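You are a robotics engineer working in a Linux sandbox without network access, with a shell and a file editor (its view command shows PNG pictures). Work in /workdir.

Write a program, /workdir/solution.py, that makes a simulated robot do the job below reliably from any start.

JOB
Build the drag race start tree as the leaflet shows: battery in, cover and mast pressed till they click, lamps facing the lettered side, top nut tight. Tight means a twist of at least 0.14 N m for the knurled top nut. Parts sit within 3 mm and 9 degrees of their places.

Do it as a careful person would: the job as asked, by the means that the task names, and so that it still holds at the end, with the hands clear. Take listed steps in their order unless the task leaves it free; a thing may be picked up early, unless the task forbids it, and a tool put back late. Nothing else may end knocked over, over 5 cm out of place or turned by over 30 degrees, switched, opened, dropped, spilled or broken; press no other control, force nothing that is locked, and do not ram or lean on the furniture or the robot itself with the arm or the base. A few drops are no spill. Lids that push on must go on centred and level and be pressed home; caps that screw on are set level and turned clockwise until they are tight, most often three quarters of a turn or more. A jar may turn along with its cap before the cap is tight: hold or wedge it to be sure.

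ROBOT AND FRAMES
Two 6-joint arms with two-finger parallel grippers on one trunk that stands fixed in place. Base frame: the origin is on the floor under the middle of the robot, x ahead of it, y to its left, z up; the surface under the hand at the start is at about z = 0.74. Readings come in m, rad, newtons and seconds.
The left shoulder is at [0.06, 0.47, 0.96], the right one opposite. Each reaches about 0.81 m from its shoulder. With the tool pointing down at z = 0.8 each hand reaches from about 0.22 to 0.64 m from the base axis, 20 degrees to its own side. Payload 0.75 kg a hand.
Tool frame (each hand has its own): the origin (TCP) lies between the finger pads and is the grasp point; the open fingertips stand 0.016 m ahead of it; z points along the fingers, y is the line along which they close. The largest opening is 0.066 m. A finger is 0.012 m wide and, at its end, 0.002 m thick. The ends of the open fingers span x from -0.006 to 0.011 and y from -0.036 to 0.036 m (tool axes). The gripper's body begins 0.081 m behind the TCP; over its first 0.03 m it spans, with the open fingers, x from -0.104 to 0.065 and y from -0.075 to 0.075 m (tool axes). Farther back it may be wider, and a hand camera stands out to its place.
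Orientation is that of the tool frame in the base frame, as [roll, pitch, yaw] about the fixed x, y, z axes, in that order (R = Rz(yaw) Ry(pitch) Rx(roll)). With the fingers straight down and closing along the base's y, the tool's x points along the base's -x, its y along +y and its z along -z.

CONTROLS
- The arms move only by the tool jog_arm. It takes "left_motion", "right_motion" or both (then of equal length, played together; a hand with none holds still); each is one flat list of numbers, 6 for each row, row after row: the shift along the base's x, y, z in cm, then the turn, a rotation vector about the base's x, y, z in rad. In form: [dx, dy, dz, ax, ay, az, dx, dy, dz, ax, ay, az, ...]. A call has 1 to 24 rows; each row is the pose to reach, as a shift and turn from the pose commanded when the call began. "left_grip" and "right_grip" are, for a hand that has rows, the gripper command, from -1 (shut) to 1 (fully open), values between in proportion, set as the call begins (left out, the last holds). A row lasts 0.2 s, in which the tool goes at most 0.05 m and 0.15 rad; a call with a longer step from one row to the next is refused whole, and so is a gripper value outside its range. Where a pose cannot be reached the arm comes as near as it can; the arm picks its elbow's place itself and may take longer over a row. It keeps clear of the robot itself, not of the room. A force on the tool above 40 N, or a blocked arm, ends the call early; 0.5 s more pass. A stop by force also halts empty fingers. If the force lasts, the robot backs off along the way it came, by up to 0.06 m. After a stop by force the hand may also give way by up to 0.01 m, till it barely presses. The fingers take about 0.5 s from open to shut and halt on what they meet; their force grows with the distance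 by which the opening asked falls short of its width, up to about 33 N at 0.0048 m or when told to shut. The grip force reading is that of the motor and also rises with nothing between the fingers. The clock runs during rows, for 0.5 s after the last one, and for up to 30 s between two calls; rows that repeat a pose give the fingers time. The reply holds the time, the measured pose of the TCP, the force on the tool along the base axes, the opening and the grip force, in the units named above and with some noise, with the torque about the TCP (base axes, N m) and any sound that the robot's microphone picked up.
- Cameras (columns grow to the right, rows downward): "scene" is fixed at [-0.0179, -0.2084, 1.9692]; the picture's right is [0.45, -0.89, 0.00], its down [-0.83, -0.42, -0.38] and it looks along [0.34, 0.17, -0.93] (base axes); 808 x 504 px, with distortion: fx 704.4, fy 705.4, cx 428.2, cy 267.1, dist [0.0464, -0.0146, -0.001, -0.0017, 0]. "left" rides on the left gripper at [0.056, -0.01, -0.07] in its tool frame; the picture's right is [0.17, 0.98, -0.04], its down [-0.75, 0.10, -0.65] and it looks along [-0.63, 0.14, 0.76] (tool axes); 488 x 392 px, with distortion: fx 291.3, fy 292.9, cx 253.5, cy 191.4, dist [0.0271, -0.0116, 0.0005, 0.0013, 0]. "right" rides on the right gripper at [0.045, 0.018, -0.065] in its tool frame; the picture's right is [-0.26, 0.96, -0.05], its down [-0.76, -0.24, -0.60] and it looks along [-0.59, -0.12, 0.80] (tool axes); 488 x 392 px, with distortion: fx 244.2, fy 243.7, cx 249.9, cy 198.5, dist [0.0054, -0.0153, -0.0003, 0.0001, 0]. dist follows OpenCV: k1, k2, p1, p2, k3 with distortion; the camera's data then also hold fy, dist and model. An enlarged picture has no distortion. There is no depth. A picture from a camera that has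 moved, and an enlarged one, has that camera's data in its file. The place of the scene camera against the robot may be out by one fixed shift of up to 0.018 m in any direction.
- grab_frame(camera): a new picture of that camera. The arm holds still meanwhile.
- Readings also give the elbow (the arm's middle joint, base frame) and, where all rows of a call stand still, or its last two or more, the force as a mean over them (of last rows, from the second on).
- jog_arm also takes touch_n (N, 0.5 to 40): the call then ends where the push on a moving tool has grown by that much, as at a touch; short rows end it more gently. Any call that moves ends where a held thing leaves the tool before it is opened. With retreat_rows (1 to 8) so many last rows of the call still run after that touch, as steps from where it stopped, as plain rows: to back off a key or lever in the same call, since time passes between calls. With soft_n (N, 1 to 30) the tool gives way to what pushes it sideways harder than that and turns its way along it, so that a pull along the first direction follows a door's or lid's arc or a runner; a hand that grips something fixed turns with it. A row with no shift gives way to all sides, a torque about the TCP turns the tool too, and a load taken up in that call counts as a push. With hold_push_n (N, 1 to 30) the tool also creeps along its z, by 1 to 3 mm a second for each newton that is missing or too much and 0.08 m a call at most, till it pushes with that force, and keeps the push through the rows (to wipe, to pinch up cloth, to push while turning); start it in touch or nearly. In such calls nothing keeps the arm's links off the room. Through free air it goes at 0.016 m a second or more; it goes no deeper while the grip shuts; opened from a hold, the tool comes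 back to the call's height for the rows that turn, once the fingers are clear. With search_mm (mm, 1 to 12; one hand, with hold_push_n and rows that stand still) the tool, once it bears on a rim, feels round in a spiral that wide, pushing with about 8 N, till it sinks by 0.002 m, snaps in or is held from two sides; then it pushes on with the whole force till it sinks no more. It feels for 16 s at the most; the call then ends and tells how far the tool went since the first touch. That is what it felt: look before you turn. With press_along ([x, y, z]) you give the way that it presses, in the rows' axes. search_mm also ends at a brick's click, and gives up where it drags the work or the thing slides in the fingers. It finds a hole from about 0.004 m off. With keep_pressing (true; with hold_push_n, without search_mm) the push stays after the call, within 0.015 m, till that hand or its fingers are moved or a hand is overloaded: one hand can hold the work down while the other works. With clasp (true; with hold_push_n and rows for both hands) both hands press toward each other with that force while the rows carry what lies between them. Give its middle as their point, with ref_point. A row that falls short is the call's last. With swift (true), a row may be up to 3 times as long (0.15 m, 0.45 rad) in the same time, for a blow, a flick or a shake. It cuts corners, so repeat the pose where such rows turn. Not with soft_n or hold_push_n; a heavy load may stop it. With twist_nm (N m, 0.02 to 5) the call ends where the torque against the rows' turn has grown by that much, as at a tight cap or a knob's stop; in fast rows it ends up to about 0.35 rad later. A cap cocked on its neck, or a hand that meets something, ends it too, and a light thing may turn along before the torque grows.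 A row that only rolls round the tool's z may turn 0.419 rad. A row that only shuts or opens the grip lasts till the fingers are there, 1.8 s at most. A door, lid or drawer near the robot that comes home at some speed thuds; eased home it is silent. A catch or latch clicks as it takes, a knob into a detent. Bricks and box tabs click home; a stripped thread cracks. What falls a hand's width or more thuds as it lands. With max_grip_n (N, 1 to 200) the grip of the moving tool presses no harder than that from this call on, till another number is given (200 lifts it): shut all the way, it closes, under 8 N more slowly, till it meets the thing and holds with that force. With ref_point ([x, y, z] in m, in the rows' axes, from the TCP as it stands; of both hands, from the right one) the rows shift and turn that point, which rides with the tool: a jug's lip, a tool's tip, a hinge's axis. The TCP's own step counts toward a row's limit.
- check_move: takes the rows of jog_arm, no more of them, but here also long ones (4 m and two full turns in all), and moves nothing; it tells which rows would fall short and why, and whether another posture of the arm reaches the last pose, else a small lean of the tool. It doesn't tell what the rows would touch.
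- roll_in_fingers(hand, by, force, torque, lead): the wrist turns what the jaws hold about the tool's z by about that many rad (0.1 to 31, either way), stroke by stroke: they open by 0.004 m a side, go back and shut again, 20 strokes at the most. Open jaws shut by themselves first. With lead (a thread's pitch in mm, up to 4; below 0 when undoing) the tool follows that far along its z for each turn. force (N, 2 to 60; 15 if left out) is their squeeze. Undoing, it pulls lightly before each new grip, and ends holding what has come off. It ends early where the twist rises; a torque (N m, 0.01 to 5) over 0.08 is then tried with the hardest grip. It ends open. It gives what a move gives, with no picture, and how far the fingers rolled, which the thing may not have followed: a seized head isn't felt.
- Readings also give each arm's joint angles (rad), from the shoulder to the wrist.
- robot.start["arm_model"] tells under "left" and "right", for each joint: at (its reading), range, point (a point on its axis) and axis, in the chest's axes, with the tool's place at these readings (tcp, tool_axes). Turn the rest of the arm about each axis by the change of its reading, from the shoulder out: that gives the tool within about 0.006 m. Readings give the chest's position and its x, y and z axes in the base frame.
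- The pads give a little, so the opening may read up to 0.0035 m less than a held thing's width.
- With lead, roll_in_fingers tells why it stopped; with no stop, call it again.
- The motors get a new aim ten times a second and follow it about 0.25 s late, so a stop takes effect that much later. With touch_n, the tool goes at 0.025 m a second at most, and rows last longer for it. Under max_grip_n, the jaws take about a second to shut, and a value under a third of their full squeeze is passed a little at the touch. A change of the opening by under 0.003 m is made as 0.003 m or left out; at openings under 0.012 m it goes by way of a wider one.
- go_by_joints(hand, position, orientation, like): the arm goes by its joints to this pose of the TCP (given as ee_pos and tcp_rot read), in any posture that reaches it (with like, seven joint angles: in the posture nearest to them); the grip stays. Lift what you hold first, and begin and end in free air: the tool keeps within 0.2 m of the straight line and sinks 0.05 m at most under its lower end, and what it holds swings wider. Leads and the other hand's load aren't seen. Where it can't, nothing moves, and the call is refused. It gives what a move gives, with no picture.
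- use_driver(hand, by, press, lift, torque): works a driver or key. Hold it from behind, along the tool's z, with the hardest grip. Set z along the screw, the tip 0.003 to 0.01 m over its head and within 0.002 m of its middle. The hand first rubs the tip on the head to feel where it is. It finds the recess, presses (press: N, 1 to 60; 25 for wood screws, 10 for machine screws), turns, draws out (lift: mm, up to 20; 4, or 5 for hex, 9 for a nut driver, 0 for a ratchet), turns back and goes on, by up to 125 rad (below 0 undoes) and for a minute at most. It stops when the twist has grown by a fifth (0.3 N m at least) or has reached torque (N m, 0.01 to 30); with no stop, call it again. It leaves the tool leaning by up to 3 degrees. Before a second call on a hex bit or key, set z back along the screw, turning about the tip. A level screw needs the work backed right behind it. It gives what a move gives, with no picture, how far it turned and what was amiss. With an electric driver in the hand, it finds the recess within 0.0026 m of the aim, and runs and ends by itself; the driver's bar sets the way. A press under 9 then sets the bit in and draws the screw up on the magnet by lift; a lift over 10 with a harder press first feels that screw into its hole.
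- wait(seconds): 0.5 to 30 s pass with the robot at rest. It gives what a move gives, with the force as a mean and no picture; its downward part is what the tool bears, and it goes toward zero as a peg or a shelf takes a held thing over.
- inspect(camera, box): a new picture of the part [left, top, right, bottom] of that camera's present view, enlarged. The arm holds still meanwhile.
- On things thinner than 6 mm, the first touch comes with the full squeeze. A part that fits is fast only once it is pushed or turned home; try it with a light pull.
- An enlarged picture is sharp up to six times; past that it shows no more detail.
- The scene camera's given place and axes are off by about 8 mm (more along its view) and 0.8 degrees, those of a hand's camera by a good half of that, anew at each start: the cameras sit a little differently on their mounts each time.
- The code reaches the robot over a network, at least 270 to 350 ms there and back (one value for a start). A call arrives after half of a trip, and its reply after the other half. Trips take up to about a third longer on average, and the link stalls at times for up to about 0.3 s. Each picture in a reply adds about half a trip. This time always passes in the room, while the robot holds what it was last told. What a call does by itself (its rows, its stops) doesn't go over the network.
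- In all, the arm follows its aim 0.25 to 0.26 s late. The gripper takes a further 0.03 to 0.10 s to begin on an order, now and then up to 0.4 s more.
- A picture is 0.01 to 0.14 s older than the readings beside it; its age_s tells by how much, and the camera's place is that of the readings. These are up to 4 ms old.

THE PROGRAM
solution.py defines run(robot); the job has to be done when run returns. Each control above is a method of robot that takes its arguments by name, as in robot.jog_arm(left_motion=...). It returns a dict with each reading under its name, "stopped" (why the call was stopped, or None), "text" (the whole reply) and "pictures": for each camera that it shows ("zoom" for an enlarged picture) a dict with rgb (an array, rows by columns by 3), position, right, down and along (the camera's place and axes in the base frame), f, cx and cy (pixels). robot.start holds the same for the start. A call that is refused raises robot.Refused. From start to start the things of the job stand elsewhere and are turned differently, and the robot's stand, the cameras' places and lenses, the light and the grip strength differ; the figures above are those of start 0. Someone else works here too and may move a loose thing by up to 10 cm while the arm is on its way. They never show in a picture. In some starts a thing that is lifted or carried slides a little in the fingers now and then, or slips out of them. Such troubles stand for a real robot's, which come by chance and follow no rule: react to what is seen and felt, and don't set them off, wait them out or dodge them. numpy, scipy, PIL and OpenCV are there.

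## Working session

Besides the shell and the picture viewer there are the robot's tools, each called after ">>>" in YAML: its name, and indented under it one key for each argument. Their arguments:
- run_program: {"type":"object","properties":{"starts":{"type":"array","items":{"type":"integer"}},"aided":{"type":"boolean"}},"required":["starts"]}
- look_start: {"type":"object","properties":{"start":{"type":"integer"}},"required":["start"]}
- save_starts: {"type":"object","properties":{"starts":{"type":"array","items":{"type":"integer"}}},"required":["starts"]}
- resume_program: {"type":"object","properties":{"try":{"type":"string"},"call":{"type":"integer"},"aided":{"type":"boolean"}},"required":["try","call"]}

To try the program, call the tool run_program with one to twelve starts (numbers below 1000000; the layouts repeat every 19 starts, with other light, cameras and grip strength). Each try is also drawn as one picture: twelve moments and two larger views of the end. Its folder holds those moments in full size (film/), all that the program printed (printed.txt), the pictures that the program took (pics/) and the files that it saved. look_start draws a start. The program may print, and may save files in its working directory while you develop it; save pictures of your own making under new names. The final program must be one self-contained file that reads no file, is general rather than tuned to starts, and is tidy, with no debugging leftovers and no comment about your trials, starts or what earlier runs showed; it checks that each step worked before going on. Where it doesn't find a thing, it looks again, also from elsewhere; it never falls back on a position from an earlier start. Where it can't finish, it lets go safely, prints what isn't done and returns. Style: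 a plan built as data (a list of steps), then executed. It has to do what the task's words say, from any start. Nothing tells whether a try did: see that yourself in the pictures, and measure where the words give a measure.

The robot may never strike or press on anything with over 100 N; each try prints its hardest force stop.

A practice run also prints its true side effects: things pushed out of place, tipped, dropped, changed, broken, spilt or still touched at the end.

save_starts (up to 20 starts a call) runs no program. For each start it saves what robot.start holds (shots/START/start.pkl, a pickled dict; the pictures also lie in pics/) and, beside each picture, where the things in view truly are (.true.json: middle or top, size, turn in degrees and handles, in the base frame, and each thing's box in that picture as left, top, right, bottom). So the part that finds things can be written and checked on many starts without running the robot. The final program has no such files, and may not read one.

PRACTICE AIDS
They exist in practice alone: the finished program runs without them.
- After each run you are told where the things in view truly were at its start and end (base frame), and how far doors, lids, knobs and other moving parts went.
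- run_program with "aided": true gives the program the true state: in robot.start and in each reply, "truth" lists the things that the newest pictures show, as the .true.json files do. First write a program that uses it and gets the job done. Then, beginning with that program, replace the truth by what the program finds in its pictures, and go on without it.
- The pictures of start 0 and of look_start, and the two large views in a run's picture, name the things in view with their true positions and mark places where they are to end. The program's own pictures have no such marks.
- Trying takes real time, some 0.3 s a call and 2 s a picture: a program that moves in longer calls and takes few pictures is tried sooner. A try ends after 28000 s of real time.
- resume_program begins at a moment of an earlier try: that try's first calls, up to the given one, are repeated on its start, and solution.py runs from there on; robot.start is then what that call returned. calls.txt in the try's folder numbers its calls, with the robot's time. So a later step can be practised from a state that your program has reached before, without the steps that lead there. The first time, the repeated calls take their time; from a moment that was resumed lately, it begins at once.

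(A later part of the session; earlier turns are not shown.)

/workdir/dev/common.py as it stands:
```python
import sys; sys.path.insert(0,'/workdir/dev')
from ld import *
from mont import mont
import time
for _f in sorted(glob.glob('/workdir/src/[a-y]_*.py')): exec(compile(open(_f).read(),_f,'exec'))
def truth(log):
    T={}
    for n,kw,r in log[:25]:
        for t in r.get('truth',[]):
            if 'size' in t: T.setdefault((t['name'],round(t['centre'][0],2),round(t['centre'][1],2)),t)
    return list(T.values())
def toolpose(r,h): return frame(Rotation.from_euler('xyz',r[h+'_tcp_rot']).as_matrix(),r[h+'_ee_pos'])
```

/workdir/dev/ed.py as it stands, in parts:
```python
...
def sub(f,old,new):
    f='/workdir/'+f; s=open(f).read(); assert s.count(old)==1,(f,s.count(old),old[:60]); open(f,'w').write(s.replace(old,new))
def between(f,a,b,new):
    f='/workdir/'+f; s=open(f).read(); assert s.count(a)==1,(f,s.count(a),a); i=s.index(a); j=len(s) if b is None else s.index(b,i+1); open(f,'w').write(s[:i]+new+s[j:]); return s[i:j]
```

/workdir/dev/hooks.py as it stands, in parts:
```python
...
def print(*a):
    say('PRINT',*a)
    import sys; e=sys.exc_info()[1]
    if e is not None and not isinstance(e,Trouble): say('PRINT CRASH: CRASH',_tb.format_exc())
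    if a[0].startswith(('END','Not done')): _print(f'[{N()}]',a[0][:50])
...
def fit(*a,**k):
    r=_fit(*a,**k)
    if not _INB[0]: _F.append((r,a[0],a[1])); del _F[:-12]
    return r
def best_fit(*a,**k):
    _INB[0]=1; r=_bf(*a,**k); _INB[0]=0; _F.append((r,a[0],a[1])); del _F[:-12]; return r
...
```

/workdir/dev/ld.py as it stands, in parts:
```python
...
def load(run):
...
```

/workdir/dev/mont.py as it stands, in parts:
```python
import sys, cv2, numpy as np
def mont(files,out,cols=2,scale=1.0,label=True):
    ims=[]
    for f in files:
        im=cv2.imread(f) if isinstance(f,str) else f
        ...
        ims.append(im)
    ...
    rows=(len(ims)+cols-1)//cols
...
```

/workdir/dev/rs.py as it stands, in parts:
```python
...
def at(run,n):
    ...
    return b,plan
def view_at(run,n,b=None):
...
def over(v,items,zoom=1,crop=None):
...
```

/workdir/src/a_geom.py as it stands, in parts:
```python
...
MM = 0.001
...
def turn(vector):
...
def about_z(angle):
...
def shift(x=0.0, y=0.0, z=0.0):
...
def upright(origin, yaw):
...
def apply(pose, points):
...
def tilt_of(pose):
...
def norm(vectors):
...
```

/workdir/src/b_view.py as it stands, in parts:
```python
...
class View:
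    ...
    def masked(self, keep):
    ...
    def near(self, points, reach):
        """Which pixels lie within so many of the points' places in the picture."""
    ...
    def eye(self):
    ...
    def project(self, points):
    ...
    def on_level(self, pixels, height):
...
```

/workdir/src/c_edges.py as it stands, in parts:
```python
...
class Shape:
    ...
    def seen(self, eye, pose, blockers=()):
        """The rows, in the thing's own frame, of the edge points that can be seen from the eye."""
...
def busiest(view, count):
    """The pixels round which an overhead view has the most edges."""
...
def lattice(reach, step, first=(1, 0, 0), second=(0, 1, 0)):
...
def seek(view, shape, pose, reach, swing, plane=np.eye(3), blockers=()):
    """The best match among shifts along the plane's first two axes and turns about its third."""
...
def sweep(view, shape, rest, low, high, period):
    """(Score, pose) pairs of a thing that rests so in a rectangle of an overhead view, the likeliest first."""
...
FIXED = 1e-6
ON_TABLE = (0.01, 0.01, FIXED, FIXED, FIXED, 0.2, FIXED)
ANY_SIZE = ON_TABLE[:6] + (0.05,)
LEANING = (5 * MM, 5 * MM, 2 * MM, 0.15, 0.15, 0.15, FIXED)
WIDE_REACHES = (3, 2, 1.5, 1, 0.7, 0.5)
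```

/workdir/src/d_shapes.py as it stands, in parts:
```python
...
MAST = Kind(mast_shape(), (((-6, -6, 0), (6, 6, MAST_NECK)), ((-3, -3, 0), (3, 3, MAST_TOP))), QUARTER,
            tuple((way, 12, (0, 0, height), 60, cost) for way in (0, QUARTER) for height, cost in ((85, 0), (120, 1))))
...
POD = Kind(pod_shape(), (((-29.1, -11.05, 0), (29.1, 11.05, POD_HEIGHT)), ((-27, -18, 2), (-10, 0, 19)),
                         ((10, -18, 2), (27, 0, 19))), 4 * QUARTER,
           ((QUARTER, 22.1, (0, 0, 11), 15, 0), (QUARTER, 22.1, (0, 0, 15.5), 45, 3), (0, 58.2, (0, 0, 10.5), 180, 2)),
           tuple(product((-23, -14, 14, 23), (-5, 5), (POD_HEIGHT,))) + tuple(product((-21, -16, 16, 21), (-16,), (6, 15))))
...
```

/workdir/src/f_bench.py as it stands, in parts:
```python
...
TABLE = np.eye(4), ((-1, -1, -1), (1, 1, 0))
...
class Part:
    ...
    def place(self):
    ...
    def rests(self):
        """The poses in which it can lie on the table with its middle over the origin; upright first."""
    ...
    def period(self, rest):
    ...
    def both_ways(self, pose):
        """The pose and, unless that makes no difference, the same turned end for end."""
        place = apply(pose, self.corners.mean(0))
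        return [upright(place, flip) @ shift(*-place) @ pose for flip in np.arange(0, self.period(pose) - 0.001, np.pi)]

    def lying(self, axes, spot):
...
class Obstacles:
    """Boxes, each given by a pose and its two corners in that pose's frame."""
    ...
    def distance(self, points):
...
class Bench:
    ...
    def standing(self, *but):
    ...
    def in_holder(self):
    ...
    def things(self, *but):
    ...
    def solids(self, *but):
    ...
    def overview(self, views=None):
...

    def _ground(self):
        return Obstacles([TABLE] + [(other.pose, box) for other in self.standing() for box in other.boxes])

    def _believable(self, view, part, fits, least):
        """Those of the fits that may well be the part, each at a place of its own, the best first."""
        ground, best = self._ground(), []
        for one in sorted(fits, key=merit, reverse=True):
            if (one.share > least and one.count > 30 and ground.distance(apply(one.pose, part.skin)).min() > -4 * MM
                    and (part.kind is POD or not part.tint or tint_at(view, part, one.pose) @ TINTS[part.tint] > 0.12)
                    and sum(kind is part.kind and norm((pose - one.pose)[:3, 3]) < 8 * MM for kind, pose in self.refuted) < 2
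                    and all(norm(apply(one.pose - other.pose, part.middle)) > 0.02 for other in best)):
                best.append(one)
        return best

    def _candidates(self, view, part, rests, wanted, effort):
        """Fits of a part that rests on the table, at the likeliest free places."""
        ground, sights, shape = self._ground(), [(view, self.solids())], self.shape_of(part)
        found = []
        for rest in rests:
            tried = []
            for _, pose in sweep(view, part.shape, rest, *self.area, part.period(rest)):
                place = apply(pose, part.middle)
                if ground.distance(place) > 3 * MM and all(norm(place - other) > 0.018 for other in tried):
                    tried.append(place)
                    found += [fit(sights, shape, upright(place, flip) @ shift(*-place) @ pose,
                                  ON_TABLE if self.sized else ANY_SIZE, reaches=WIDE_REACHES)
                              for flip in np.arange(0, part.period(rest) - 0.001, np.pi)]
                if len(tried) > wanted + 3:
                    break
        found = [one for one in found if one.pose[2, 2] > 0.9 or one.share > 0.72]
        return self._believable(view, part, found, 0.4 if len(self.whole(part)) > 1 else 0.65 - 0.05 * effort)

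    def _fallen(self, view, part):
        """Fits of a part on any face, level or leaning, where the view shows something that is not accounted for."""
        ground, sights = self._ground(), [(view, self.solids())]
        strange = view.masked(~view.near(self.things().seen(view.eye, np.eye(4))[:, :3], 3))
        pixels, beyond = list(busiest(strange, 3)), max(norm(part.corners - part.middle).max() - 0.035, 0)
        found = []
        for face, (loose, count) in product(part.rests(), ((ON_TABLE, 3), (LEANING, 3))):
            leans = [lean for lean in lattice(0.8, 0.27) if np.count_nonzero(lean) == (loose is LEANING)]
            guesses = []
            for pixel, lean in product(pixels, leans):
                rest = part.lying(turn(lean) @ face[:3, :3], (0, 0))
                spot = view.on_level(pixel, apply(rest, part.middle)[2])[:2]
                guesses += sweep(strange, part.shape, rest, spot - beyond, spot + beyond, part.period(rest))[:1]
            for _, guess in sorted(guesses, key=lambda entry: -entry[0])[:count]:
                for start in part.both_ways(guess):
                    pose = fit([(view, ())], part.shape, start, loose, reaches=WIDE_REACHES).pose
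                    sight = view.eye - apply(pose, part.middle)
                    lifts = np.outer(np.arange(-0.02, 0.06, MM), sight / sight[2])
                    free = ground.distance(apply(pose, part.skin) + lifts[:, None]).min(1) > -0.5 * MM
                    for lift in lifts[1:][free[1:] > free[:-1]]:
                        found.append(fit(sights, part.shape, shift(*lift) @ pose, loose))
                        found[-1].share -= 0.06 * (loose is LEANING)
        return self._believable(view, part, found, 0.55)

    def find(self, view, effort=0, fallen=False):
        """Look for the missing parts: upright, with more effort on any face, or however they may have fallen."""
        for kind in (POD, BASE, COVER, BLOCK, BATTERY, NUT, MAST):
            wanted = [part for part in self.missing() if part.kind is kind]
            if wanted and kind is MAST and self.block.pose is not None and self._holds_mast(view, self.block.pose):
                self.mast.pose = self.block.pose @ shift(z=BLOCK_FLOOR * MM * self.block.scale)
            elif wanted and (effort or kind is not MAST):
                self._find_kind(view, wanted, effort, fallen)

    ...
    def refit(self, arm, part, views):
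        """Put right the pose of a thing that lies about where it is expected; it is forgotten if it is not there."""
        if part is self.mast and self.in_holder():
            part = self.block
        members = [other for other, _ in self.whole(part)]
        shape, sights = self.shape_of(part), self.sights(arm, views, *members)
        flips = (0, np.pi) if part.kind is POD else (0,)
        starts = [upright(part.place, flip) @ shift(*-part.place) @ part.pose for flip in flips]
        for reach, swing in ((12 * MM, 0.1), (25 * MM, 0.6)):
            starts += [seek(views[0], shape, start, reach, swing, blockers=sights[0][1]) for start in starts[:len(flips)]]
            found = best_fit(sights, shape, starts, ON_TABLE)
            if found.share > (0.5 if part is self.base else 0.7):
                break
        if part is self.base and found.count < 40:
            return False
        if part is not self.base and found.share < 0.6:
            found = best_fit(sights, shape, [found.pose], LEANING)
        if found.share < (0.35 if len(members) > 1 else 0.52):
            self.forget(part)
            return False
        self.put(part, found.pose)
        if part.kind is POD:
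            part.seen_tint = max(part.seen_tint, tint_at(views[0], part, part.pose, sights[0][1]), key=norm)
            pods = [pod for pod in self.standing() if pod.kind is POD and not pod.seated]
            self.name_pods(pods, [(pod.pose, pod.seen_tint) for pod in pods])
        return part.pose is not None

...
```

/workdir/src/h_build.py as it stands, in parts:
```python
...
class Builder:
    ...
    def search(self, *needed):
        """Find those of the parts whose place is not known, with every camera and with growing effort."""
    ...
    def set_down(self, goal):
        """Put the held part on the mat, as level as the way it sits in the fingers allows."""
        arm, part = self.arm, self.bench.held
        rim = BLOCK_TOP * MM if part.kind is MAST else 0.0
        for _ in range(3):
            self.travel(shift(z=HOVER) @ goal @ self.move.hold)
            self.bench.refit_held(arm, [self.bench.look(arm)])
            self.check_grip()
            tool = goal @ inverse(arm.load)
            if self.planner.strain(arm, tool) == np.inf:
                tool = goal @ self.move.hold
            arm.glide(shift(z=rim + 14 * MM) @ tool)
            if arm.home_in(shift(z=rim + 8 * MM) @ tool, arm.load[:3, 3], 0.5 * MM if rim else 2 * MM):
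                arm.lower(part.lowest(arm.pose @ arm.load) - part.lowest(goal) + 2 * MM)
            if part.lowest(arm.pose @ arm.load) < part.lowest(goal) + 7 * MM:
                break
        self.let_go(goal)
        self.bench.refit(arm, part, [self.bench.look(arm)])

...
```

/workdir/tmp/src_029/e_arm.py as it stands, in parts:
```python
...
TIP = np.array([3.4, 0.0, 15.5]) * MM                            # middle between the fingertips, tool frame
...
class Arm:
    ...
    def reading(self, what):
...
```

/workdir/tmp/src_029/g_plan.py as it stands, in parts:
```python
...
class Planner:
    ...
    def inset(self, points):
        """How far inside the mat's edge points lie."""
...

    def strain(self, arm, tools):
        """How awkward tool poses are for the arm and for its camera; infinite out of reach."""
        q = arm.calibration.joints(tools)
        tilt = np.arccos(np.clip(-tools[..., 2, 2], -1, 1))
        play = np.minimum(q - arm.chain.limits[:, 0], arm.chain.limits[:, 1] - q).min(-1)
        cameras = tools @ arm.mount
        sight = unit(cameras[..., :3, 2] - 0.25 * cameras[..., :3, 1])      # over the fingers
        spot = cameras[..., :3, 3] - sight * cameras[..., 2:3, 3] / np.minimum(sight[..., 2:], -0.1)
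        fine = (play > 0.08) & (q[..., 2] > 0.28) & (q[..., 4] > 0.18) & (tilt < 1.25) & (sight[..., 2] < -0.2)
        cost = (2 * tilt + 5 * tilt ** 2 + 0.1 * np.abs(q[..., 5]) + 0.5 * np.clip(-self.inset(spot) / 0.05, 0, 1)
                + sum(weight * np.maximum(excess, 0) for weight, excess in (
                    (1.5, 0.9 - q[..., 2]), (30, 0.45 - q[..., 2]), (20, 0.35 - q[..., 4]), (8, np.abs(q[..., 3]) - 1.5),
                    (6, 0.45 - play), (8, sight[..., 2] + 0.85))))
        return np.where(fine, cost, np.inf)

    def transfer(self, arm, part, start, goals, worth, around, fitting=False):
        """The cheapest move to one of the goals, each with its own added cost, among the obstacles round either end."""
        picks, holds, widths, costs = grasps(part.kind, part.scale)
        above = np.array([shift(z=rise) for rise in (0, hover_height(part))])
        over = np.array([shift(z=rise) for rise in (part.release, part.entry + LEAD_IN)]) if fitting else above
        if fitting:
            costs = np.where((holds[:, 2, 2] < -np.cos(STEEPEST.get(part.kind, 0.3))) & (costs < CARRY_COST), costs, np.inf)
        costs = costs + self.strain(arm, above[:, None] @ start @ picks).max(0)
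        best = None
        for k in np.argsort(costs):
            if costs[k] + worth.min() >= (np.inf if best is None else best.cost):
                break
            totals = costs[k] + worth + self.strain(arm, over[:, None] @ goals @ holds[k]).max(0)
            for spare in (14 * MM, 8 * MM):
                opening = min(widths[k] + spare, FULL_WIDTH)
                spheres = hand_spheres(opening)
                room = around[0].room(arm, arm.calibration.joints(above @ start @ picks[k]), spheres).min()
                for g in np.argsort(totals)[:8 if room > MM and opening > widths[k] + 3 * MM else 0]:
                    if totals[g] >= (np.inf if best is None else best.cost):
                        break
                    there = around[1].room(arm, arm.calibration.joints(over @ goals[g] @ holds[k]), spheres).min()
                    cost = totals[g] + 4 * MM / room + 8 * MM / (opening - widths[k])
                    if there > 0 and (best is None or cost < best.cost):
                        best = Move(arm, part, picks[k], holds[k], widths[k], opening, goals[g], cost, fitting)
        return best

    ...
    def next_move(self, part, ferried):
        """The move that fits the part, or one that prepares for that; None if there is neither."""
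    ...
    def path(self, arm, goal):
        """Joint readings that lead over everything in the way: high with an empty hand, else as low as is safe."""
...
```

View /workdir/tmp/a.png

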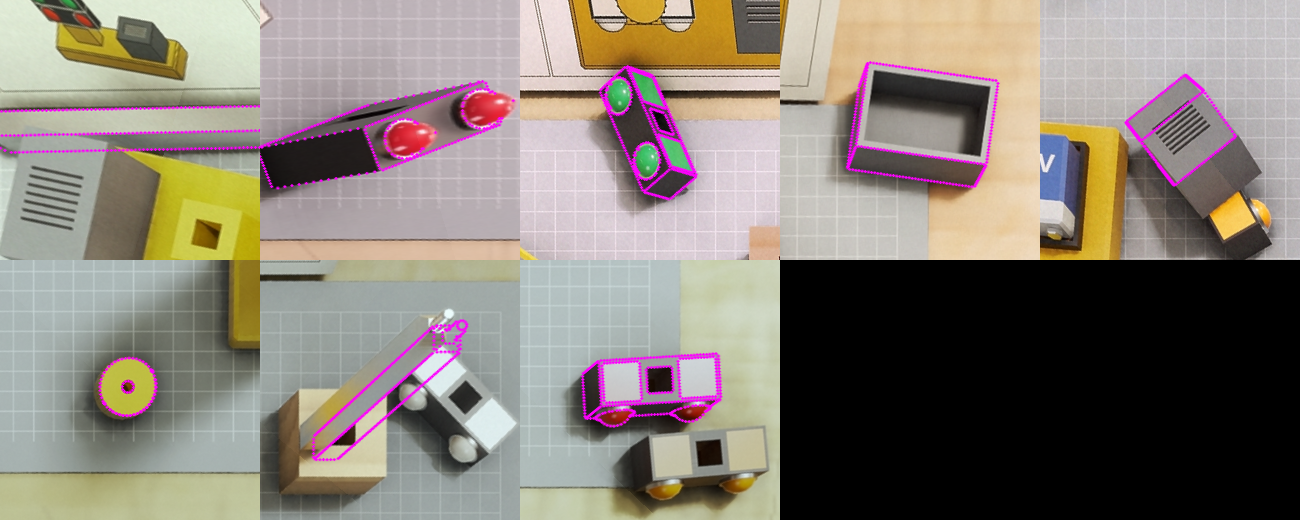

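```bash
cd /workdir && cat > tmp/e.py <<'EOF'
exec(open('/workdir/dev/ed.py').read())
F='src/f_bench.py'
between(F,'    def _ground(self):','    def _believable','''    def _ground(self, part):
        return Obstacles([TABLE] + [(other.pose, box) for other in self.standing(part) for box in other.boxes])

''')
sub(F,'ground, best = self._ground(), []','ground, best = self._ground(part), []')
sub(F,'ground, sights, shape = self._ground(), [(view','ground, sights, shape = self._ground(part), [(view')
sub(F,'''                    found += [fit(sights, shape, upright(place, flip) @ shift(*-place) @ pose,
                                  ON_TABLE if self.sized else ANY_SIZE, reaches=WIDE_REACHES)
                              for flip in np.arange(0, part.period(rest) - 0.001, np.pi)]
''','''                    found += [fit(sights, shape, start, ON_TABLE if self.sized else ANY_SIZE, reaches=WIDE_REACHES)
                              for start in part.both_ways(pose)]
''')
between(F,'    def _fallen(self, view, part):','    def find(self','''    def _fallen(self, view, part):
        """Fits of a part on any face, level or propped up, near its place or where the view shows something unaccounted for."""
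        ground, sights = self._ground(part), [(view, self.solids(part))]
        strange = view.masked(~view.near(self.things(part).seen(view.eye, np.eye(4))[:, :3], 3))
        pixels = list(busiest(strange, 3)) if part.pose is None else [view.project(part.place)]
        beyond = max(norm(part.corners - part.middle).max() - 0.035, 0)
        found = []
        for face, loose in product(part.rests(), (ON_TABLE, LEANING)):
            leans = [lean for lean in lattice(0.8, 0.27) if np.count_nonzero(lean) == (loose is LEANING)]
            guesses = []
            for pixel, lean in product(pixels, leans):
                rest = part.lying(turn(lean) @ face[:3, :3], (0, 0))
                spot = view.on_level(pixel, apply(rest, part.middle)[2])[:2]
                guesses += sweep(strange, part.shape, rest, spot - beyond, spot + beyond, part.period(rest))[:1]
            for _, guess in sorted(guesses, key=lambda entry: -entry[0])[:3]:
                for start in part.both_ways(guess):
                    pose = fit([(view, ())], part.shape, start, loose, reaches=WIDE_REACHES).pose
                    sight = view.eye - apply(pose, part.middle)
                    lifts = np.outer(np.arange(-0.02, 0.06, MM), sight / sight[2])
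                    free = ground.distance(apply(pose, part.skin) + lifts[:, None]).min(1) > -0.5 * MM
                    for lift in lifts[1:][free[1:] > free[:-1]]:
                        found.append(fit(sights, part.shape, shift(*lift) @ pose, loose))
                        skin = apply(found[-1].pose, part.skin)
                        propped = (ground.distance(skin) < np.minimum(skin[:, 2] - MM, 5 * MM)) | (skin[:, 0] > self.high[0])
                        found[-1].share -= (loose is LEANING) * (0.05 if propped.any() else 0.25)
        return self._believable(view, part, found, 0.55)

''')
between(F,'        flips = (0, np.pi) if part.kind is POD','        if found.share < (0.35 if','''        ways = part.both_ways(part.pose) if part.kind in (POD, MAST) else [part.pose]
        starts = list(ways)
        for reach, swing in ((12 * MM, 0.1), (25 * MM, 0.6)):
            starts += [seek(views[0], shape, start, reach, swing, blockers=sights[0][1]) for start in ways]
            found = best_fit(sights, shape, starts, ON_TABLE)
            if found.share > (0.5 if part is self.base else 0.7):
                break
        if part is self.base and found.count < 40:
            return False
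        askew = tilt_of(part.pose) > 0.1
        if part is not self.base and found.share < (0.85 if askew else 0.6):
            rivals = [] if part is self.block else self._fallen(self.overview(views[:1]), part)[:1]
            leaning = best_fit(sights, shape, [found.pose] + [one.pose for one in rivals if one.share > 0.7], LEANING)
            found = leaning if leaning.share > found.share + 0.08 * askew else found
''')
sub(F,'''        place = apply(pose, self.corners.mean(0))
''','''        place = apply(pose, self.middle)
''')
G='src/g_plan.py'
sub(G,'''    def strain(self, arm, tools):
        """How awkward tool poses are for the arm and for its camera; infinite out of reach."""''','''    def strain(self, arm, tools, level_view=False):
        """How awkward tool poses are for the arm and for its camera, which as a rule has to look down; infinite out of reach."""''')
sub(G,"& (sight[..., 2] < -0.2)","& ((sight[..., 2] < -0.2) | level_view)")
sub(G,"""        costs = costs + self.strain(arm, above[:, None] @ start @ picks).max(0)
""","""        fallen = tilt_of(start) > 0.4
        costs = costs + self.strain(arm, above[:, None] @ start @ picks, fallen).max(0)
""")
sub(G,"self.strain(arm, over[:, None] @ goals @ holds[k]).max(0)","self.strain(arm, over[:, None] @ goals @ holds[k], fallen and not fitting).max(0)")
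sub('src/h_build.py',"if self.planner.strain(arm, tool) == np.inf:","if self.planner.strain(arm, tool, level_view=True) == np.inf:")
EOF
python3 tmp/e.py && OMP_NUM_THREADS=1 python3 dev/t43.py; for s in 221 230 223 210 213 214 215; do echo "== $s"; grep -E "DROP|refit|PICK|PRINT" runs/030_start$s/trace.txt | awk '/DROP/{c=0} c<7{print; c++}' | grep -A7 DROP | cut -c1-140 | tail -9; done
```

```text
   fallen 0.80/270 0.74/270 0.68/277 0.59/308
210 mast [566. -84.   6.] up in part frame [-0.  1. -0.] lowest 0.0 18s
   fallen 0.72/137
213 red pod [296. -21.  12.] up in part frame [-0. -1.  0.] lowest -0.0 23s
   fallen 0.80/342
215 green pod [ 572. -199.   15.] up in part frame [-0.   -0.84  0.54] lowest 0.9 23s
   fallen 0.55/219
221 battery [ 394. -282.   30.] up in part frame [ 0.29 -0.12  0.95] lowest 16.4 16s
   fallen 0.88/190
221 cover [ 560. -330.   12.] up in part frame [-0. -0. -1.] lowest -0.1 14s
   fallen 0.77/191 0.69/191
230 cover [ 323. -111.   35.] up in part frame [ 0.04  0.7  -0.72] lowest 6.9 15s
   fallen 0.74/88
214 nut [339.  -6.  10.] up in part frame [ 0.09  0.3  -0.95] lowest 0.1 7s
223 mast [ 481. -111.   76.] up in part frame [-0. -0.  1.] lowest 4.9 3s
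   fallen 
208 not found
   fallen 0.88/321
214 red pod [ 347. -297.   11.] up in part frame [-0.  0.  1.] lowest -0.0 23s
== 221
[188]   refit battery True 0.82/233 [-0.3  0.2  0.  -0.   0.  -0. ]
[197]   refit base True 0.83/597 [ 0.2  0.  -0.  -0.   0.   0.1]
[220] PRINT x: DROP cover [ 453. -298.   62.]
[221] PRINT press the cover on till it clicks: dropped
[234] PRINT press the cover on till it clicks: no way was found to move the cover
[241] PRINT press the cover on till it clicks: no way was found to move the cover
[248] PRINT press the cover on till it clicks: no way was found to move the cover
[255] PRINT press the cover on till it clicks: no way was found to move the cover
[262] PRINT press the cover on till it clicks: no way was found to move the cover
== 230
[192]   refit base True 0.71/528 [-0.  -0.3 -0.  -0.   0.  -0. ]
[192] PICK cover right w39 tilt0 cost1.1
[202] PRINT x: DROP cover [ 350. -103.   46.]
[203] PRINT press the cover on till it clicks: dropped
[219] PRINT press the cover on till it clicks: no way was found to move the cover
[229] PRINT press the cover on till it clicks: no way was found to move the cover
[239] PRINT press the cover on till it clicks: no way was found to move the cover
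[249] PRINT press the cover on till it clicks: no way was found to move the cover
[259] PRINT press the cover on till it clicks: no way was found to move the cover
== 223
[173] PRINT x: DROP mast [478. -95.  40.]
[174] PRINT press the mast in till it clicks: dropped
[189] PICK mast right w12 tilt0 cost0.8
[192]   refit mast True 0.45/369 0.45/369 0.56/369 [ 0.1 -0.   1.2  0.3 -1.3 -0.3]
[197] PRINT press the mast in till it clicks: the fingers do not hold the mast
[211] PICK mast left w12 tilt60 cost19.1
[214]   refit mast True 0.98/214 [12.3 -0.9 -0.   0.   0.   0.4]
== 210
[118] PRINT x: DROP mast [ 499. -140.   55.]
[119] PRINT press the mast in till it clicks: dropped
[131] PRINT press the mast in till it clicks: no way was found to move the mast
[136] PRINT press the mast in till it clicks: no way was found to move the mast
[141] PRINT press the mast in till it clicks: no way was found to move the mast
[146] PRINT press the mast in till it clicks: no way was found to move the mast
[151] PRINT press the mast in till it clicks: no way was found to move the mast
== 213
[210] PRINT x: DROP red pod [445. 100. 154.]
[211] PRINT slide on lamp pod 1 (red): dropped
[222] PRINT slide on lamp pod 1 (red): no way was found to move the red pod
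[227] PRINT slide on lamp pod 1 (red): no way was found to move the red pod
[232] PRINT slide on lamp pod 1 (red): no way was found to move the red pod
[237] PRINT slide on lamp pod 1 (red): no way was found to move the red pod
[242] PRINT slide on lamp pod 1 (red): no way was found to move the red pod
== 214
[313]   refit base True 0.79/978 [-0.1  0.   0.  -0.  -0.   0. ]
[313] PICK amber pod right w22 tilt0 cost1.5
[519] PRINT x: DROP nut [392. -82. 214.]
[520] PRINT screw the top nut tight: dropped
[537] PICK nut left w27 tilt46L cost22.6
[541]   refit nut True 0.61/66 0.61/66 [-12.2   3.6   0.    0.    0.   10.5]
[541] PRINT screw the top nut tight: the nut lies otherwise than it seemed
[544] PICK nut left w27 tilt46L cost22.9
[546]   refit nut True 0.59/67 0.55/73 0.57/72 [-25.5  -3.9   0.1   0.7  -2.  -11.4]
== 215
[204]   refit base True 0.82/889 [ 0.  -0.2  0.   0.   0.   0.1]
[204] PICK green pod right w22 tilt15 cost4.5
[214] PRINT x: DROP green pod [ 472. -133.  171.]
[215] PRINT slide on lamp pod 2 (green): dropped
[230] PICK nut right w26 tilt0 cost3.7
[233]   refit nut True 0.93/66 [-0.2 -0.  -0.  -0.  -0.  -2. ]
[249]   refit nut True 0.90/67 [-1.5 -0.1 -0.  -0.   0.  -1. ]
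[249] PRINT slide on lamp pod 2 (green): no way was found to move the green pod
[263] PRINT slide on lamp pod 2 (green): no way was found to move the green pod
```

```bash
cd /workdir && dev/tq 030_start223 205 330 | grep -v learn | head -50; dev/tq 030_start214 520 640 | grep -v -e learn -e cand | head -40; ls runs/030_start214/dbg_05[3-9]* | head; python3 dev/mont.py tmp/b.png 3 0.6 $(ls runs/030_start214/dbg_05[3-9]*refit* | head -3)
```

```text
[211] find: missing ['mast'] scale 0.970
[211] cand mast 
[211] cand mast 0.82/317 0.78/325 0.72/326 0.68/326
[211] find: missing [] scale 0.970
[211] PICK mast left w12 tilt60 cost19.1
[214] refit mast True 0.98/214 [12.3 -0.9 -0. 0. 0. 0.4]
[214] PRINT press the mast in till it clicks: the mast lies otherwise than it seemed
[217] SEARCH
[217] PICK mast left w12 tilt60 cost18.8
[219] refit mast True 0.96/196 [1.7 -0. -0. 0. 0. 0.]
[222] home_in 2 calls [0.1 -0.6 -0.5 -0.1 0.2 -0.1]
[224] PRINT press the mast in till it clicks: the fingers do not hold the mast
[227] SEARCH
[238] find: missing ['mast'] scale 0.970
[238] cand mast 
[238] cand mast 0.80/317 0.80/317 0.76/326 0.67/326
[238] find: missing [] scale 0.970
[238] PICK mast left w12 tilt60 cost19.5
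[241] refit mast True 0.99/188 [-4.1 -1.3 0. 0. 0. 0.2]
[244] home_in 2 calls [-0.3 0.4 -1. 0. 0.2 0.]
[246] PRINT press the mast in till it clicks: the fingers do not hold the mast
[249] SEARCH
[260] find: missing ['mast'] scale 0.970
[260] cand mast 
[260] cand mast 0.81/317 0.78/317 0.75/326 0.65/326
[260] find: missing [] scale 0.970
[260] PICK mast left w12 tilt60 cost18.4
[263] refit mast True 0.89/203 [2.3 -1.3 -0. 0. 0. 0.2]
[266] home_in 2 calls [-0.4 -0.1 0.4 -0.1 0.1 0.1]
[268] PRINT press the mast in till it clicks: the fingers do not hold the mast
[271] SEARCH
[282] find: missing ['mast'] scale 0.970
[282] cand mast 
[282] cand mast 0.82/317 0.81/317 0.72/326 0.67/318
[282] find: missing [] scale 0.970
[282] PICK mast left w12 tilt60 cost19.1
[285] refit mast True 0.98/212 [12.2 -1. -0. 0. 0. 0.4]
[285] PRINT press the mast in till it clicks: the mast lies otherwise than it seemed
[288] SEARCH
[288] PICK mast left w12 tilt60 cost18.6
[290] refit mast True 0.97/199 [1.1 -0. -0. 0. 0. 0.]
[294] home_in 3 calls [-0.3 -0.4 -0.4 -0.2 0.1 0.2]
[296] PRINT press the mast in till it clicks: the fingers do not hold the mast
[296] PRINT Not done: press the mast in till it clicks; slide on lamp pod 1 (red); slide on lamp pod 2 (green); slide on lamp pod 3 (amber); slide on 
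[296] ===== let go t=753
[299] ===== take the hands clear t=761
[301] PRINT END real 799 s cpu 109 s pics 91
[520] !jog_arm: None | heard: thud
[520] PRINT screw the top nut tight: dropped
[524] SEARCH
[537] find: missing ['nut'] scale 1.012
[537] find: missing [] scale 1.012
[537] PICK nut left w27 tilt46L cost22.6
[541] refit nut True 0.61/66 0.61/66 [-12.2 3.6 0. 0. 0. 10.5]
[541] PRINT screw the top nut tight: the nut lies otherwise than it seemed
[544] SEARCH
[544] PICK nut left w27 tilt46L cost22.9
[546] refit nut True 0.59/67 0.55/73 0.57/72 [-25.5 -3.9 0.1 0.7 -2. -11.4]
[546] PRINT screw the top nut tight: the nut lies otherwise than it seemed
[549] SEARCH
[549] PICK nut left w27 tilt45 cost18.4
[551] refit nut True 0.57/67 0.58/67 0.60/66 [-9.3 19.3 -0.7 -1.3 0.2 12.4]
[551] PRINT screw the top nut tight: the nut lies otherwise than it seemed
[554] SEARCH
[554] PICK nut left w27 tilt45 cost18.2
[556] refit nut True 0.61/73 0.61/73 [-7.3 11.5 0. -0. 0. -3.6]
[556] PRINT screw the top nut tight: the nut lies otherwise than it seemed
[559] SEARCH
[559] PICK nut left w27 tilt45 cost18.0
[561] refit nut True 0.46/72 0.46/72 0.53/67 [-12.4 7.4 -0.3 -1.6 -3. 0.9]
[561] PRINT screw the top nut tight: the nut lies otherwise than it seemed
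[564] SEARCH
[564] PICK nut left w27 tilt45 cost17.1
[566] refit nut True 0.56/67 0.56/67 0.58/66 [-12. 10.5 -0.6 -1.1 0.3 0.1]
[566] PRINT screw the top nut tight: the nut lies otherwise than it seemed
[566] PRINT Not done: screw the top nut tight
[566] ===== let go t=1413
[569] ===== take the hands clear t=1420
[571] PRINT END real 1461 s cpu 139 s pics 142
runs/030_start214/dbg_0537_find.jpg
runs/030_start214/dbg_0541_refit_nut.jpg
runs/030_start214/dbg_0546_refit_nut.jpg
runs/030_start214/dbg_0551_refit_nut.jpg
runs/030_start214/dbg_0556_refit_nut.jpg
runs/030_start214/dbg_0561_refit_nut.jpg
runs/030_start214/dbg_0566_refit_nut.jpg
```

View /workdir/tmp/b.png

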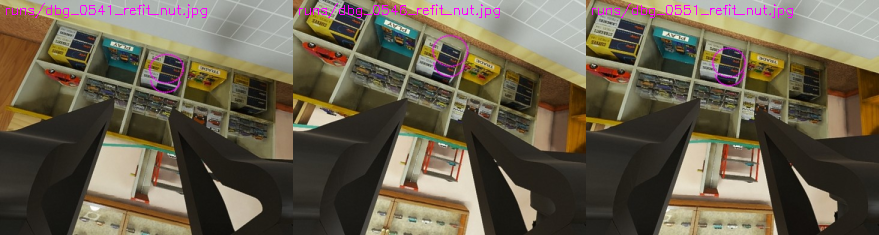

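```bash
cd /workdir && cat > tmp/e.py <<'EOF'
exec(open('/workdir/dev/rs.py').read())
for n in range(219,227):
    b,_=at('030_start223',n); a=b.arm
    print(n,np.round(apply(a.pose,TIP)*1000,1),'w %.1f'%(a.width*1000),a.reading('ft_force'),a.reading('grip_force'),np.round(a.pose[:3,1],2))
b,_=at('030_start223',220); print(np.round(apply(b.bench.mast.pose@b.move.grasp,TIP)*1000,1), b.bench.low,b.bench.high)
EOF
python3 tmp/e.py; python3 dev/mont.py tmp/b.png 3 0.8 runs/030_start223/dbg_0211_find.jpg runs/030_start223/dbg_0214_refit_mast.jpg runs/030_start223/dbg_0219_refit_mast.jpg
```

```text
219 [334.5 345.1  93.2] w 26.0 [ 0.5 -0.7  3.5] 0.0 [-0.02  1.    0.01]
220 [332.9 340.1  26.2] w 26.0 [0.8 0.1 2.9] 0.2 [-0.01  1.   -0.01]
221 [335.4 341.3  22. ] w 26.0 [ 0.  -1.3  1.9] 0.0 [-0.    1.    0.01]
222 [334.4 340.6  21.3] w 26.0 [ 1.3 -1.4  2.7] 0.0 [-0.01  1.   -0.  ]
223 [332.7 341.8   5. ] w 26.0 [-1.2 -0.2  3.3] 0.1 [-0.01  1.   -0.  ]
224 [332.9 343.3   4.8] w 0.0 [-1.7  2.2  2.8] 25.9 [-0.01  1.    0.  ]
225 [333.3 343.8   5.1] w 0.0 [ 1.4 -1.3 -1.3] 26.0 [-0.02  1.   -0.  ]
226 [332.  344.8   4.4] w 26.0 [ 0.8 -0.3  0.1] 0.0 [-0.02  1.    0.  ]
[334.4 341.1   5.8] [ 0.27 -0.21] [0.56 0.33]
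```

View /workdir/tmp/b.png

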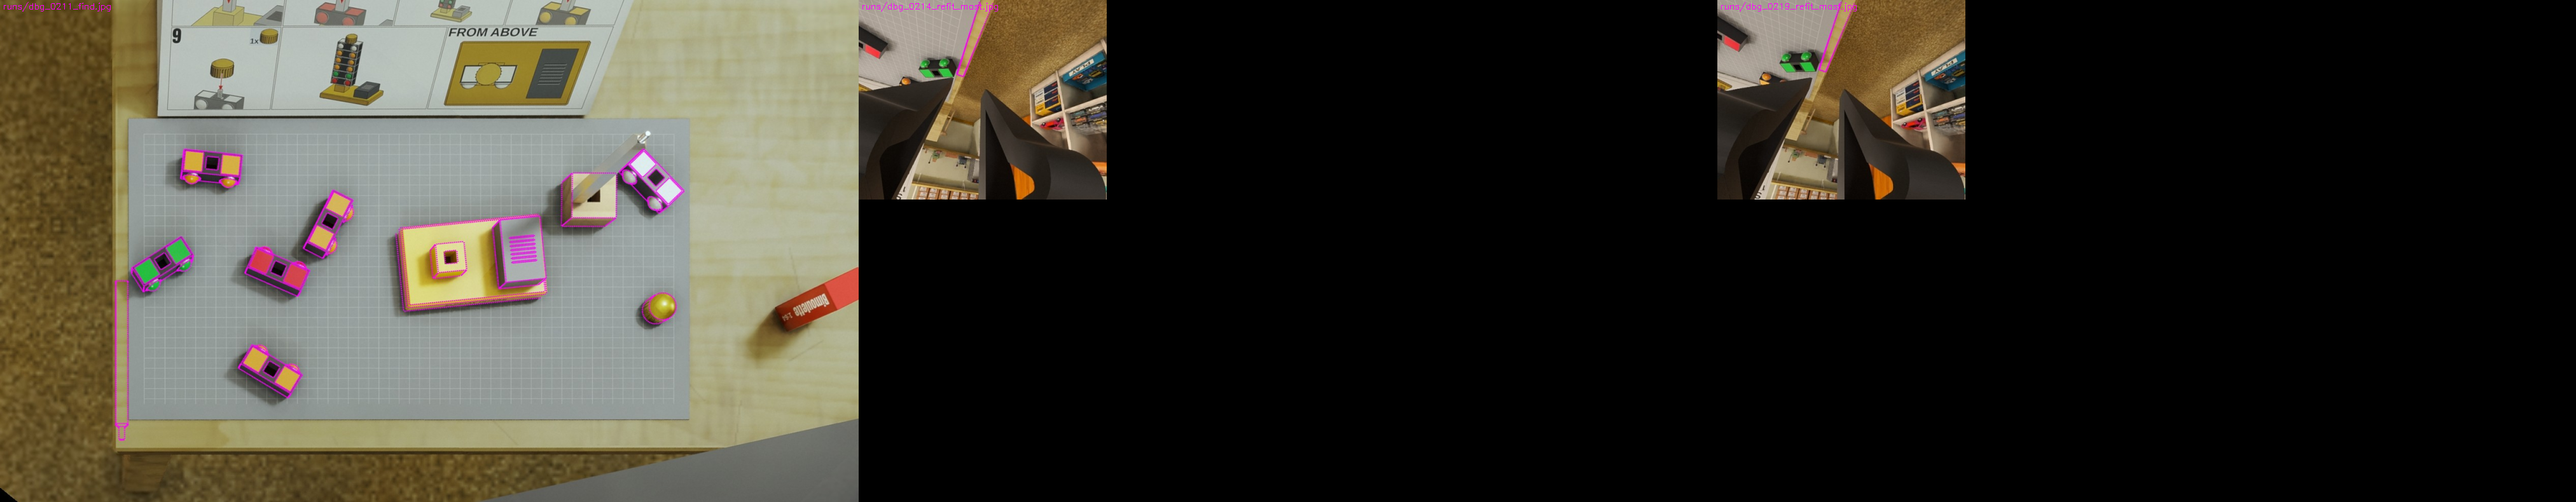

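```bash
cd /workdir && cat > dev/t44.py <<'EOF'
exec(open('/workdir/dev/rs.py').read())
import re
out=[]
for d in sorted(glob.glob('/workdir/runs/02[789]_start*')+glob.glob('/workdir/runs/030_start223')):
    run=os.path.basename(d)
    for l in open(d+'/trace.txt'):
        m=re.match(r'\[(\d+)\]\s+refit mast True',l)
        if m:
            n=int(m.group(1)); b,_=at(run,n); B=b.bench
            if not B.in_holder(): continue
            L=pickle.load(open(d+'/log.pkl','rb')); k=n
            while L[k][1].get('box',[0,0,0])[2]-L[k][1].get('box',[0])[0]<480: k-=1
            v=view_at(run,k,b); S=B.sights(b.arm,[v],B.mast)
            f=fit(S,B.mast.shape,B.mast.pose,(MM,MM,FIXED,0.01,0.01,0.02,FIXED)); g=fit(B.sights(b.arm,[v],B.block),B.block.shape,B.block.pose,(MM,MM,FIXED,FIXED,FIXED,0.02,FIXED))
            out.append('%s:%.2f/%d,%.2f'%(run[-3:],f.share,f.count,g.share))
print(' '.join(out))
EOF
OMP_NUM_THREADS=1 python3 dev/t44.py
```

```text
204:0.89/243,0.94 205:0.67/240,0.95 207:0.85/240,0.96 208:0.92/243,1.00 211:0.92/243,1.00 212:0.93/242,1.00 217:0.86/243,0.94 220:0.86/242,0.95 208:0.89/242,1.00 209:0.74/245,0.93 210:0.82/243,0.98 213:0.79/170,1.00 214:0.92/242,0.98 215:0.86/244,0.97 216:0.87/243,0.97 218:0.81/244,1.00 218:0.84/237,0.90 218:0.82/206,0.89 218:0.84/218,0.96 218:0.84/203,0.94 218:0.86/202,0.96 218:0.67/205,0.79 218:0.82/206,0.87 218:0.81/243,1.00 218:0.90/244,1.00 218:0.76/243,1.00 219:0.69/243,0.95 221:0.85/241,0.78 223:0.88/244,0.94 226:0.79/243,0.93 230:0.84/243,0.97 236:0.83/243,0.98 237:0.84/149,0.00 238:0.65/244,0.97 223:0.90/244,0.89 223:0.37/243,0.89
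```

```bash
cd /workdir && cat > dev/t45.py <<'EOF'
# planner on fallen parts: random faces / places
exec(open('/workdir/dev/rs.py').read())
import re,sys
rng=np.random.default_rng(int(sys.argv[1]))
def desc(m): return None if m is None else '%s %s w%d t%d c%.0f%s'%(m.part.name[:5],m.arm.name[0],m.width*1000/m.part.scale,round(np.degrees(np.pi-tilt_of(m.grasp))),m.cost,'F' if m.fits else '')
ok=tot=0
for s in (221,223,226,230,236,237,238,219)[int(sys.argv[1])%2::2]:
    run='029_start%d'%s; T=open(f'/workdir/runs/{run}/trace.txt').read()
    for key,k in (('lay the battery',2),('press the cover',3),('press the mast',4),('press the mast',4),('slide on lamp pod 2',6),('screw the top',11)):
        n=int(re.search(r'\[(\d+)\] ===== '+key,T).group(1)); b,plan=at(run,n); B=b.bench; p=B.parts[k]
        rests=p.rests(); face=rng.integers(1,len(rests))
        while True:
            pose=p.lying(about_z(rng.uniform(0,6.28))@rests[face][:3,:3],p.place[:2]+rng.normal(0,0.08 if k==4 else 0.02,2))
            if B._ground(p).distance(apply(pose,p.skin)+(0,0,0.002)).min()>0.001 and b.planner.inset(apply(pose,p.skin)).min()>-0.01: break
        p.pose=pose; t=time.time(); seq=[]
        for ferried in range(5):
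            m=b.planner.next_move(p,ferried); seq.append(desc(m))
            if m is None or m.fits: break
            m.part.pose=m.goal
        good=m is not None and m.fits; ok+=good; tot+=1
        print(s,p.name,face,'OK ' if good else 'BAD',seq,'%.0fs'%(time.time()-t),np.round(apply(pose,p.middle)[:2],2),flush=True)
print(ok,tot)
EOF
export OMP_NUM_THREADS=1; python3 dev/t45.py 0 > tmp/o0.txt & python3 dev/t45.py 1 > tmp/o1.txt; wait; cat tmp/o0.txt tmp/o1.txt | tr -d "'"
```

```text
221 battery 5 OK  [batte r w48 t45 c26, batte r w26 t0 c1F] 2s [ 0.34 -0.04]
221 cover 2 OK  [cover r w39 t135 c27, cover r w39 t45 c17, cover r w39 t0 c1F] 2s [0.41 0.02]
221 mast 1 OK  [mast r w12 t60 c15F] 2s [ 0.37 -0.1 ]
221 mast 1 OK  [mast r w12 t60 c15F] 1s [ 0.39 -0.14]
221 green pod 3 OK  [green r w22 t46 c24, green r w22 t0 c1F] 1s [ 0.53 -0.08]
221 nut 1 BAD [None] 3s [0.39 0.12]
226 battery 5 BAD [None] 2s [0.28 0.15]
226 cover 3 BAD [mast r w12 t60 c30, amber r w22 t0 c3, amber r w22 t0 c3, amber r w22 t0 c3, amber r w22 t0 c3] 2s [ 0.45 -0.17]
226 mast 1 OK  [mast r w12 t61 c34, mast r w12 t60 c15F] 0s [ 0.39 -0.21]
226 mast 1 OK  [mast l w12 t60 c15F] 1s [0.43 0.06]
226 green pod 4 BAD [nut r w27 t0 c4, nut r w27 t0 c4, nut r w27 t0 c4, nut r w27 t0 c4, nut r w27 t0 c4] 17s [ 0.31 -0.1 ]
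226 nut 2 BAD [nut r w27 t135 c28, None] 3s [ 0.3 -0.2]
236 battery 2 BAD [batte r w26 t135 c28, None] 1s [ 0.35 -0.12]
236 cover 3 OK  [cover l w61 t45 c28, cover r w39 t0 c1F] 1s [0.55 0.23]
236 mast 1 OK  [mast r w12 t60 c19F] 0s [ 0.35 -0.12]
236 mast 1 BAD [amber r w22 t0 c4, None] 1s [0.49 0.  ]
236 green pod 2 BAD [nut l w27 t30 c12, amber l w22 t15 c10, None] 3s [0.35 0.28]
236 nut 1 BAD [None] 2s [0.35 0.21]
238 battery 1 OK  [batte l w26 t45 c18, batte r w26 t0 c3F] 1s [0.5  0.16]
238 cover 2 BAD [white r w58 t0 c9, nut r w27 t0 c4, nut r w27 t0 c5, nut r w27 t0 c5, nut r w27 t0 c5] 5s [ 0.51 -0.3 ]
238 mast 1 BAD [None] 0s [ 0.61 -0.14]
238 mast 1 OK  [mast r w12 t61 c34, mast r w12 t60 c14F] 0s [ 0.53 -0.21]
238 green pod 3 OK  [amber r w58 t0 c6, green r w22 t46 c29, green r w22 t0 c1F] 3s [ 0.41 -0.26]
238 nut 2 BAD [None] 1s [ 0.43 -0.33]
12 24
223 battery 3 OK  [batte r w48 t45 c24, batte r w26 t0 c1F] 3s [ 0.34 -0.05]
223 cover 2 OK  [nut r w27 t0 c4, cover r w39 t150 c30, cover r w39 t46 c20, cover r w39 t0 c1F] 3s [ 0.33 -0.11]
223 mast 1 BAD [None] 1s [0.49 0.06]
223 mast 1 OK  [mast r w12 t60 c22, mast r w12 t60 c14F] 1s [ 0.29 -0.12]
223 green pod 4 BAD [None] 2s [0.42 0.29]
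223 nut 1 BAD [None] 1s [ 0.36 -0.17]
230 battery 2 BAD [batte r w26 t134 c34, None] 3s [0.38 0.19]
230 cover 2 OK  [amber r w22 t0 c3, cover r w39 t135 c26, cover r w39 t30 c19, cover r w39 t0 c1F] 4s [ 0.37 -0.15]
230 mast 1 OK  [mast r w12 t61 c35, mast r w12 t60 c15F] 1s [ 0.45 -0.04]
230 mast 1 OK  [mast r w12 t61 c35, mast r w12 t60 c15F] 1s [ 0.43 -0.07]
230 green pod 5 OK  [green l w22 t45 c21, green r w22 t0 c1F] 1s [0.41 0.27]
230 nut 2 OK  [nut l w27 t135 c27, nut r w27 t45 c17, nut r w27 t0 c2F] 4s [0.29 0.22]
237 battery 3 OK  [batte l w48 t46 c30, batte l w26 t0 c2F] 1s [0.4  0.29]
237 cover 1 OK  [cover l w39 t45 c16, cover l w39 t0 c2F] 1s [0.5  0.29]
237 mast 1 OK  [mast l w12 t60 c24, mast l w12 t60 c14F] 1s [0.48 0.01]
237 mast 1 BAD [None] 0s [0.58 0.15]
237 green pod 4 OK  [green l w58 t45 c18, green l w22 t0 c1F] 1s [0.36 0.36]
237 nut 2 BAD [nut l w26 t135 c27, None] 3s [0.37 0.07]
219 battery 1 OK  [batte l w26 t45 c24, batte r w26 t15 c5F] 1s [0.46 0.14]
219 cover 2 BAD [cover r w39 t135 c28, amber r w22 t0 c3, amber r w22 t15 c6, amber r w22 t15 c6, amber r w22 t15 c6] 6s [ 0.5  -0.24]
219 mast 1 OK  [mast r w12 t60 c16F] 0s [ 0.54 -0.29]
219 mast 1 BAD [None] 0s [ 0.51 -0.28]
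219 green pod 4 OK  [green r w58 t45 c22, green r w22 t0 c1F] 1s [ 0.55 -0.16]
219 nut 1 BAD [None] 1s [ 0.43 -0.33]
15 24
```

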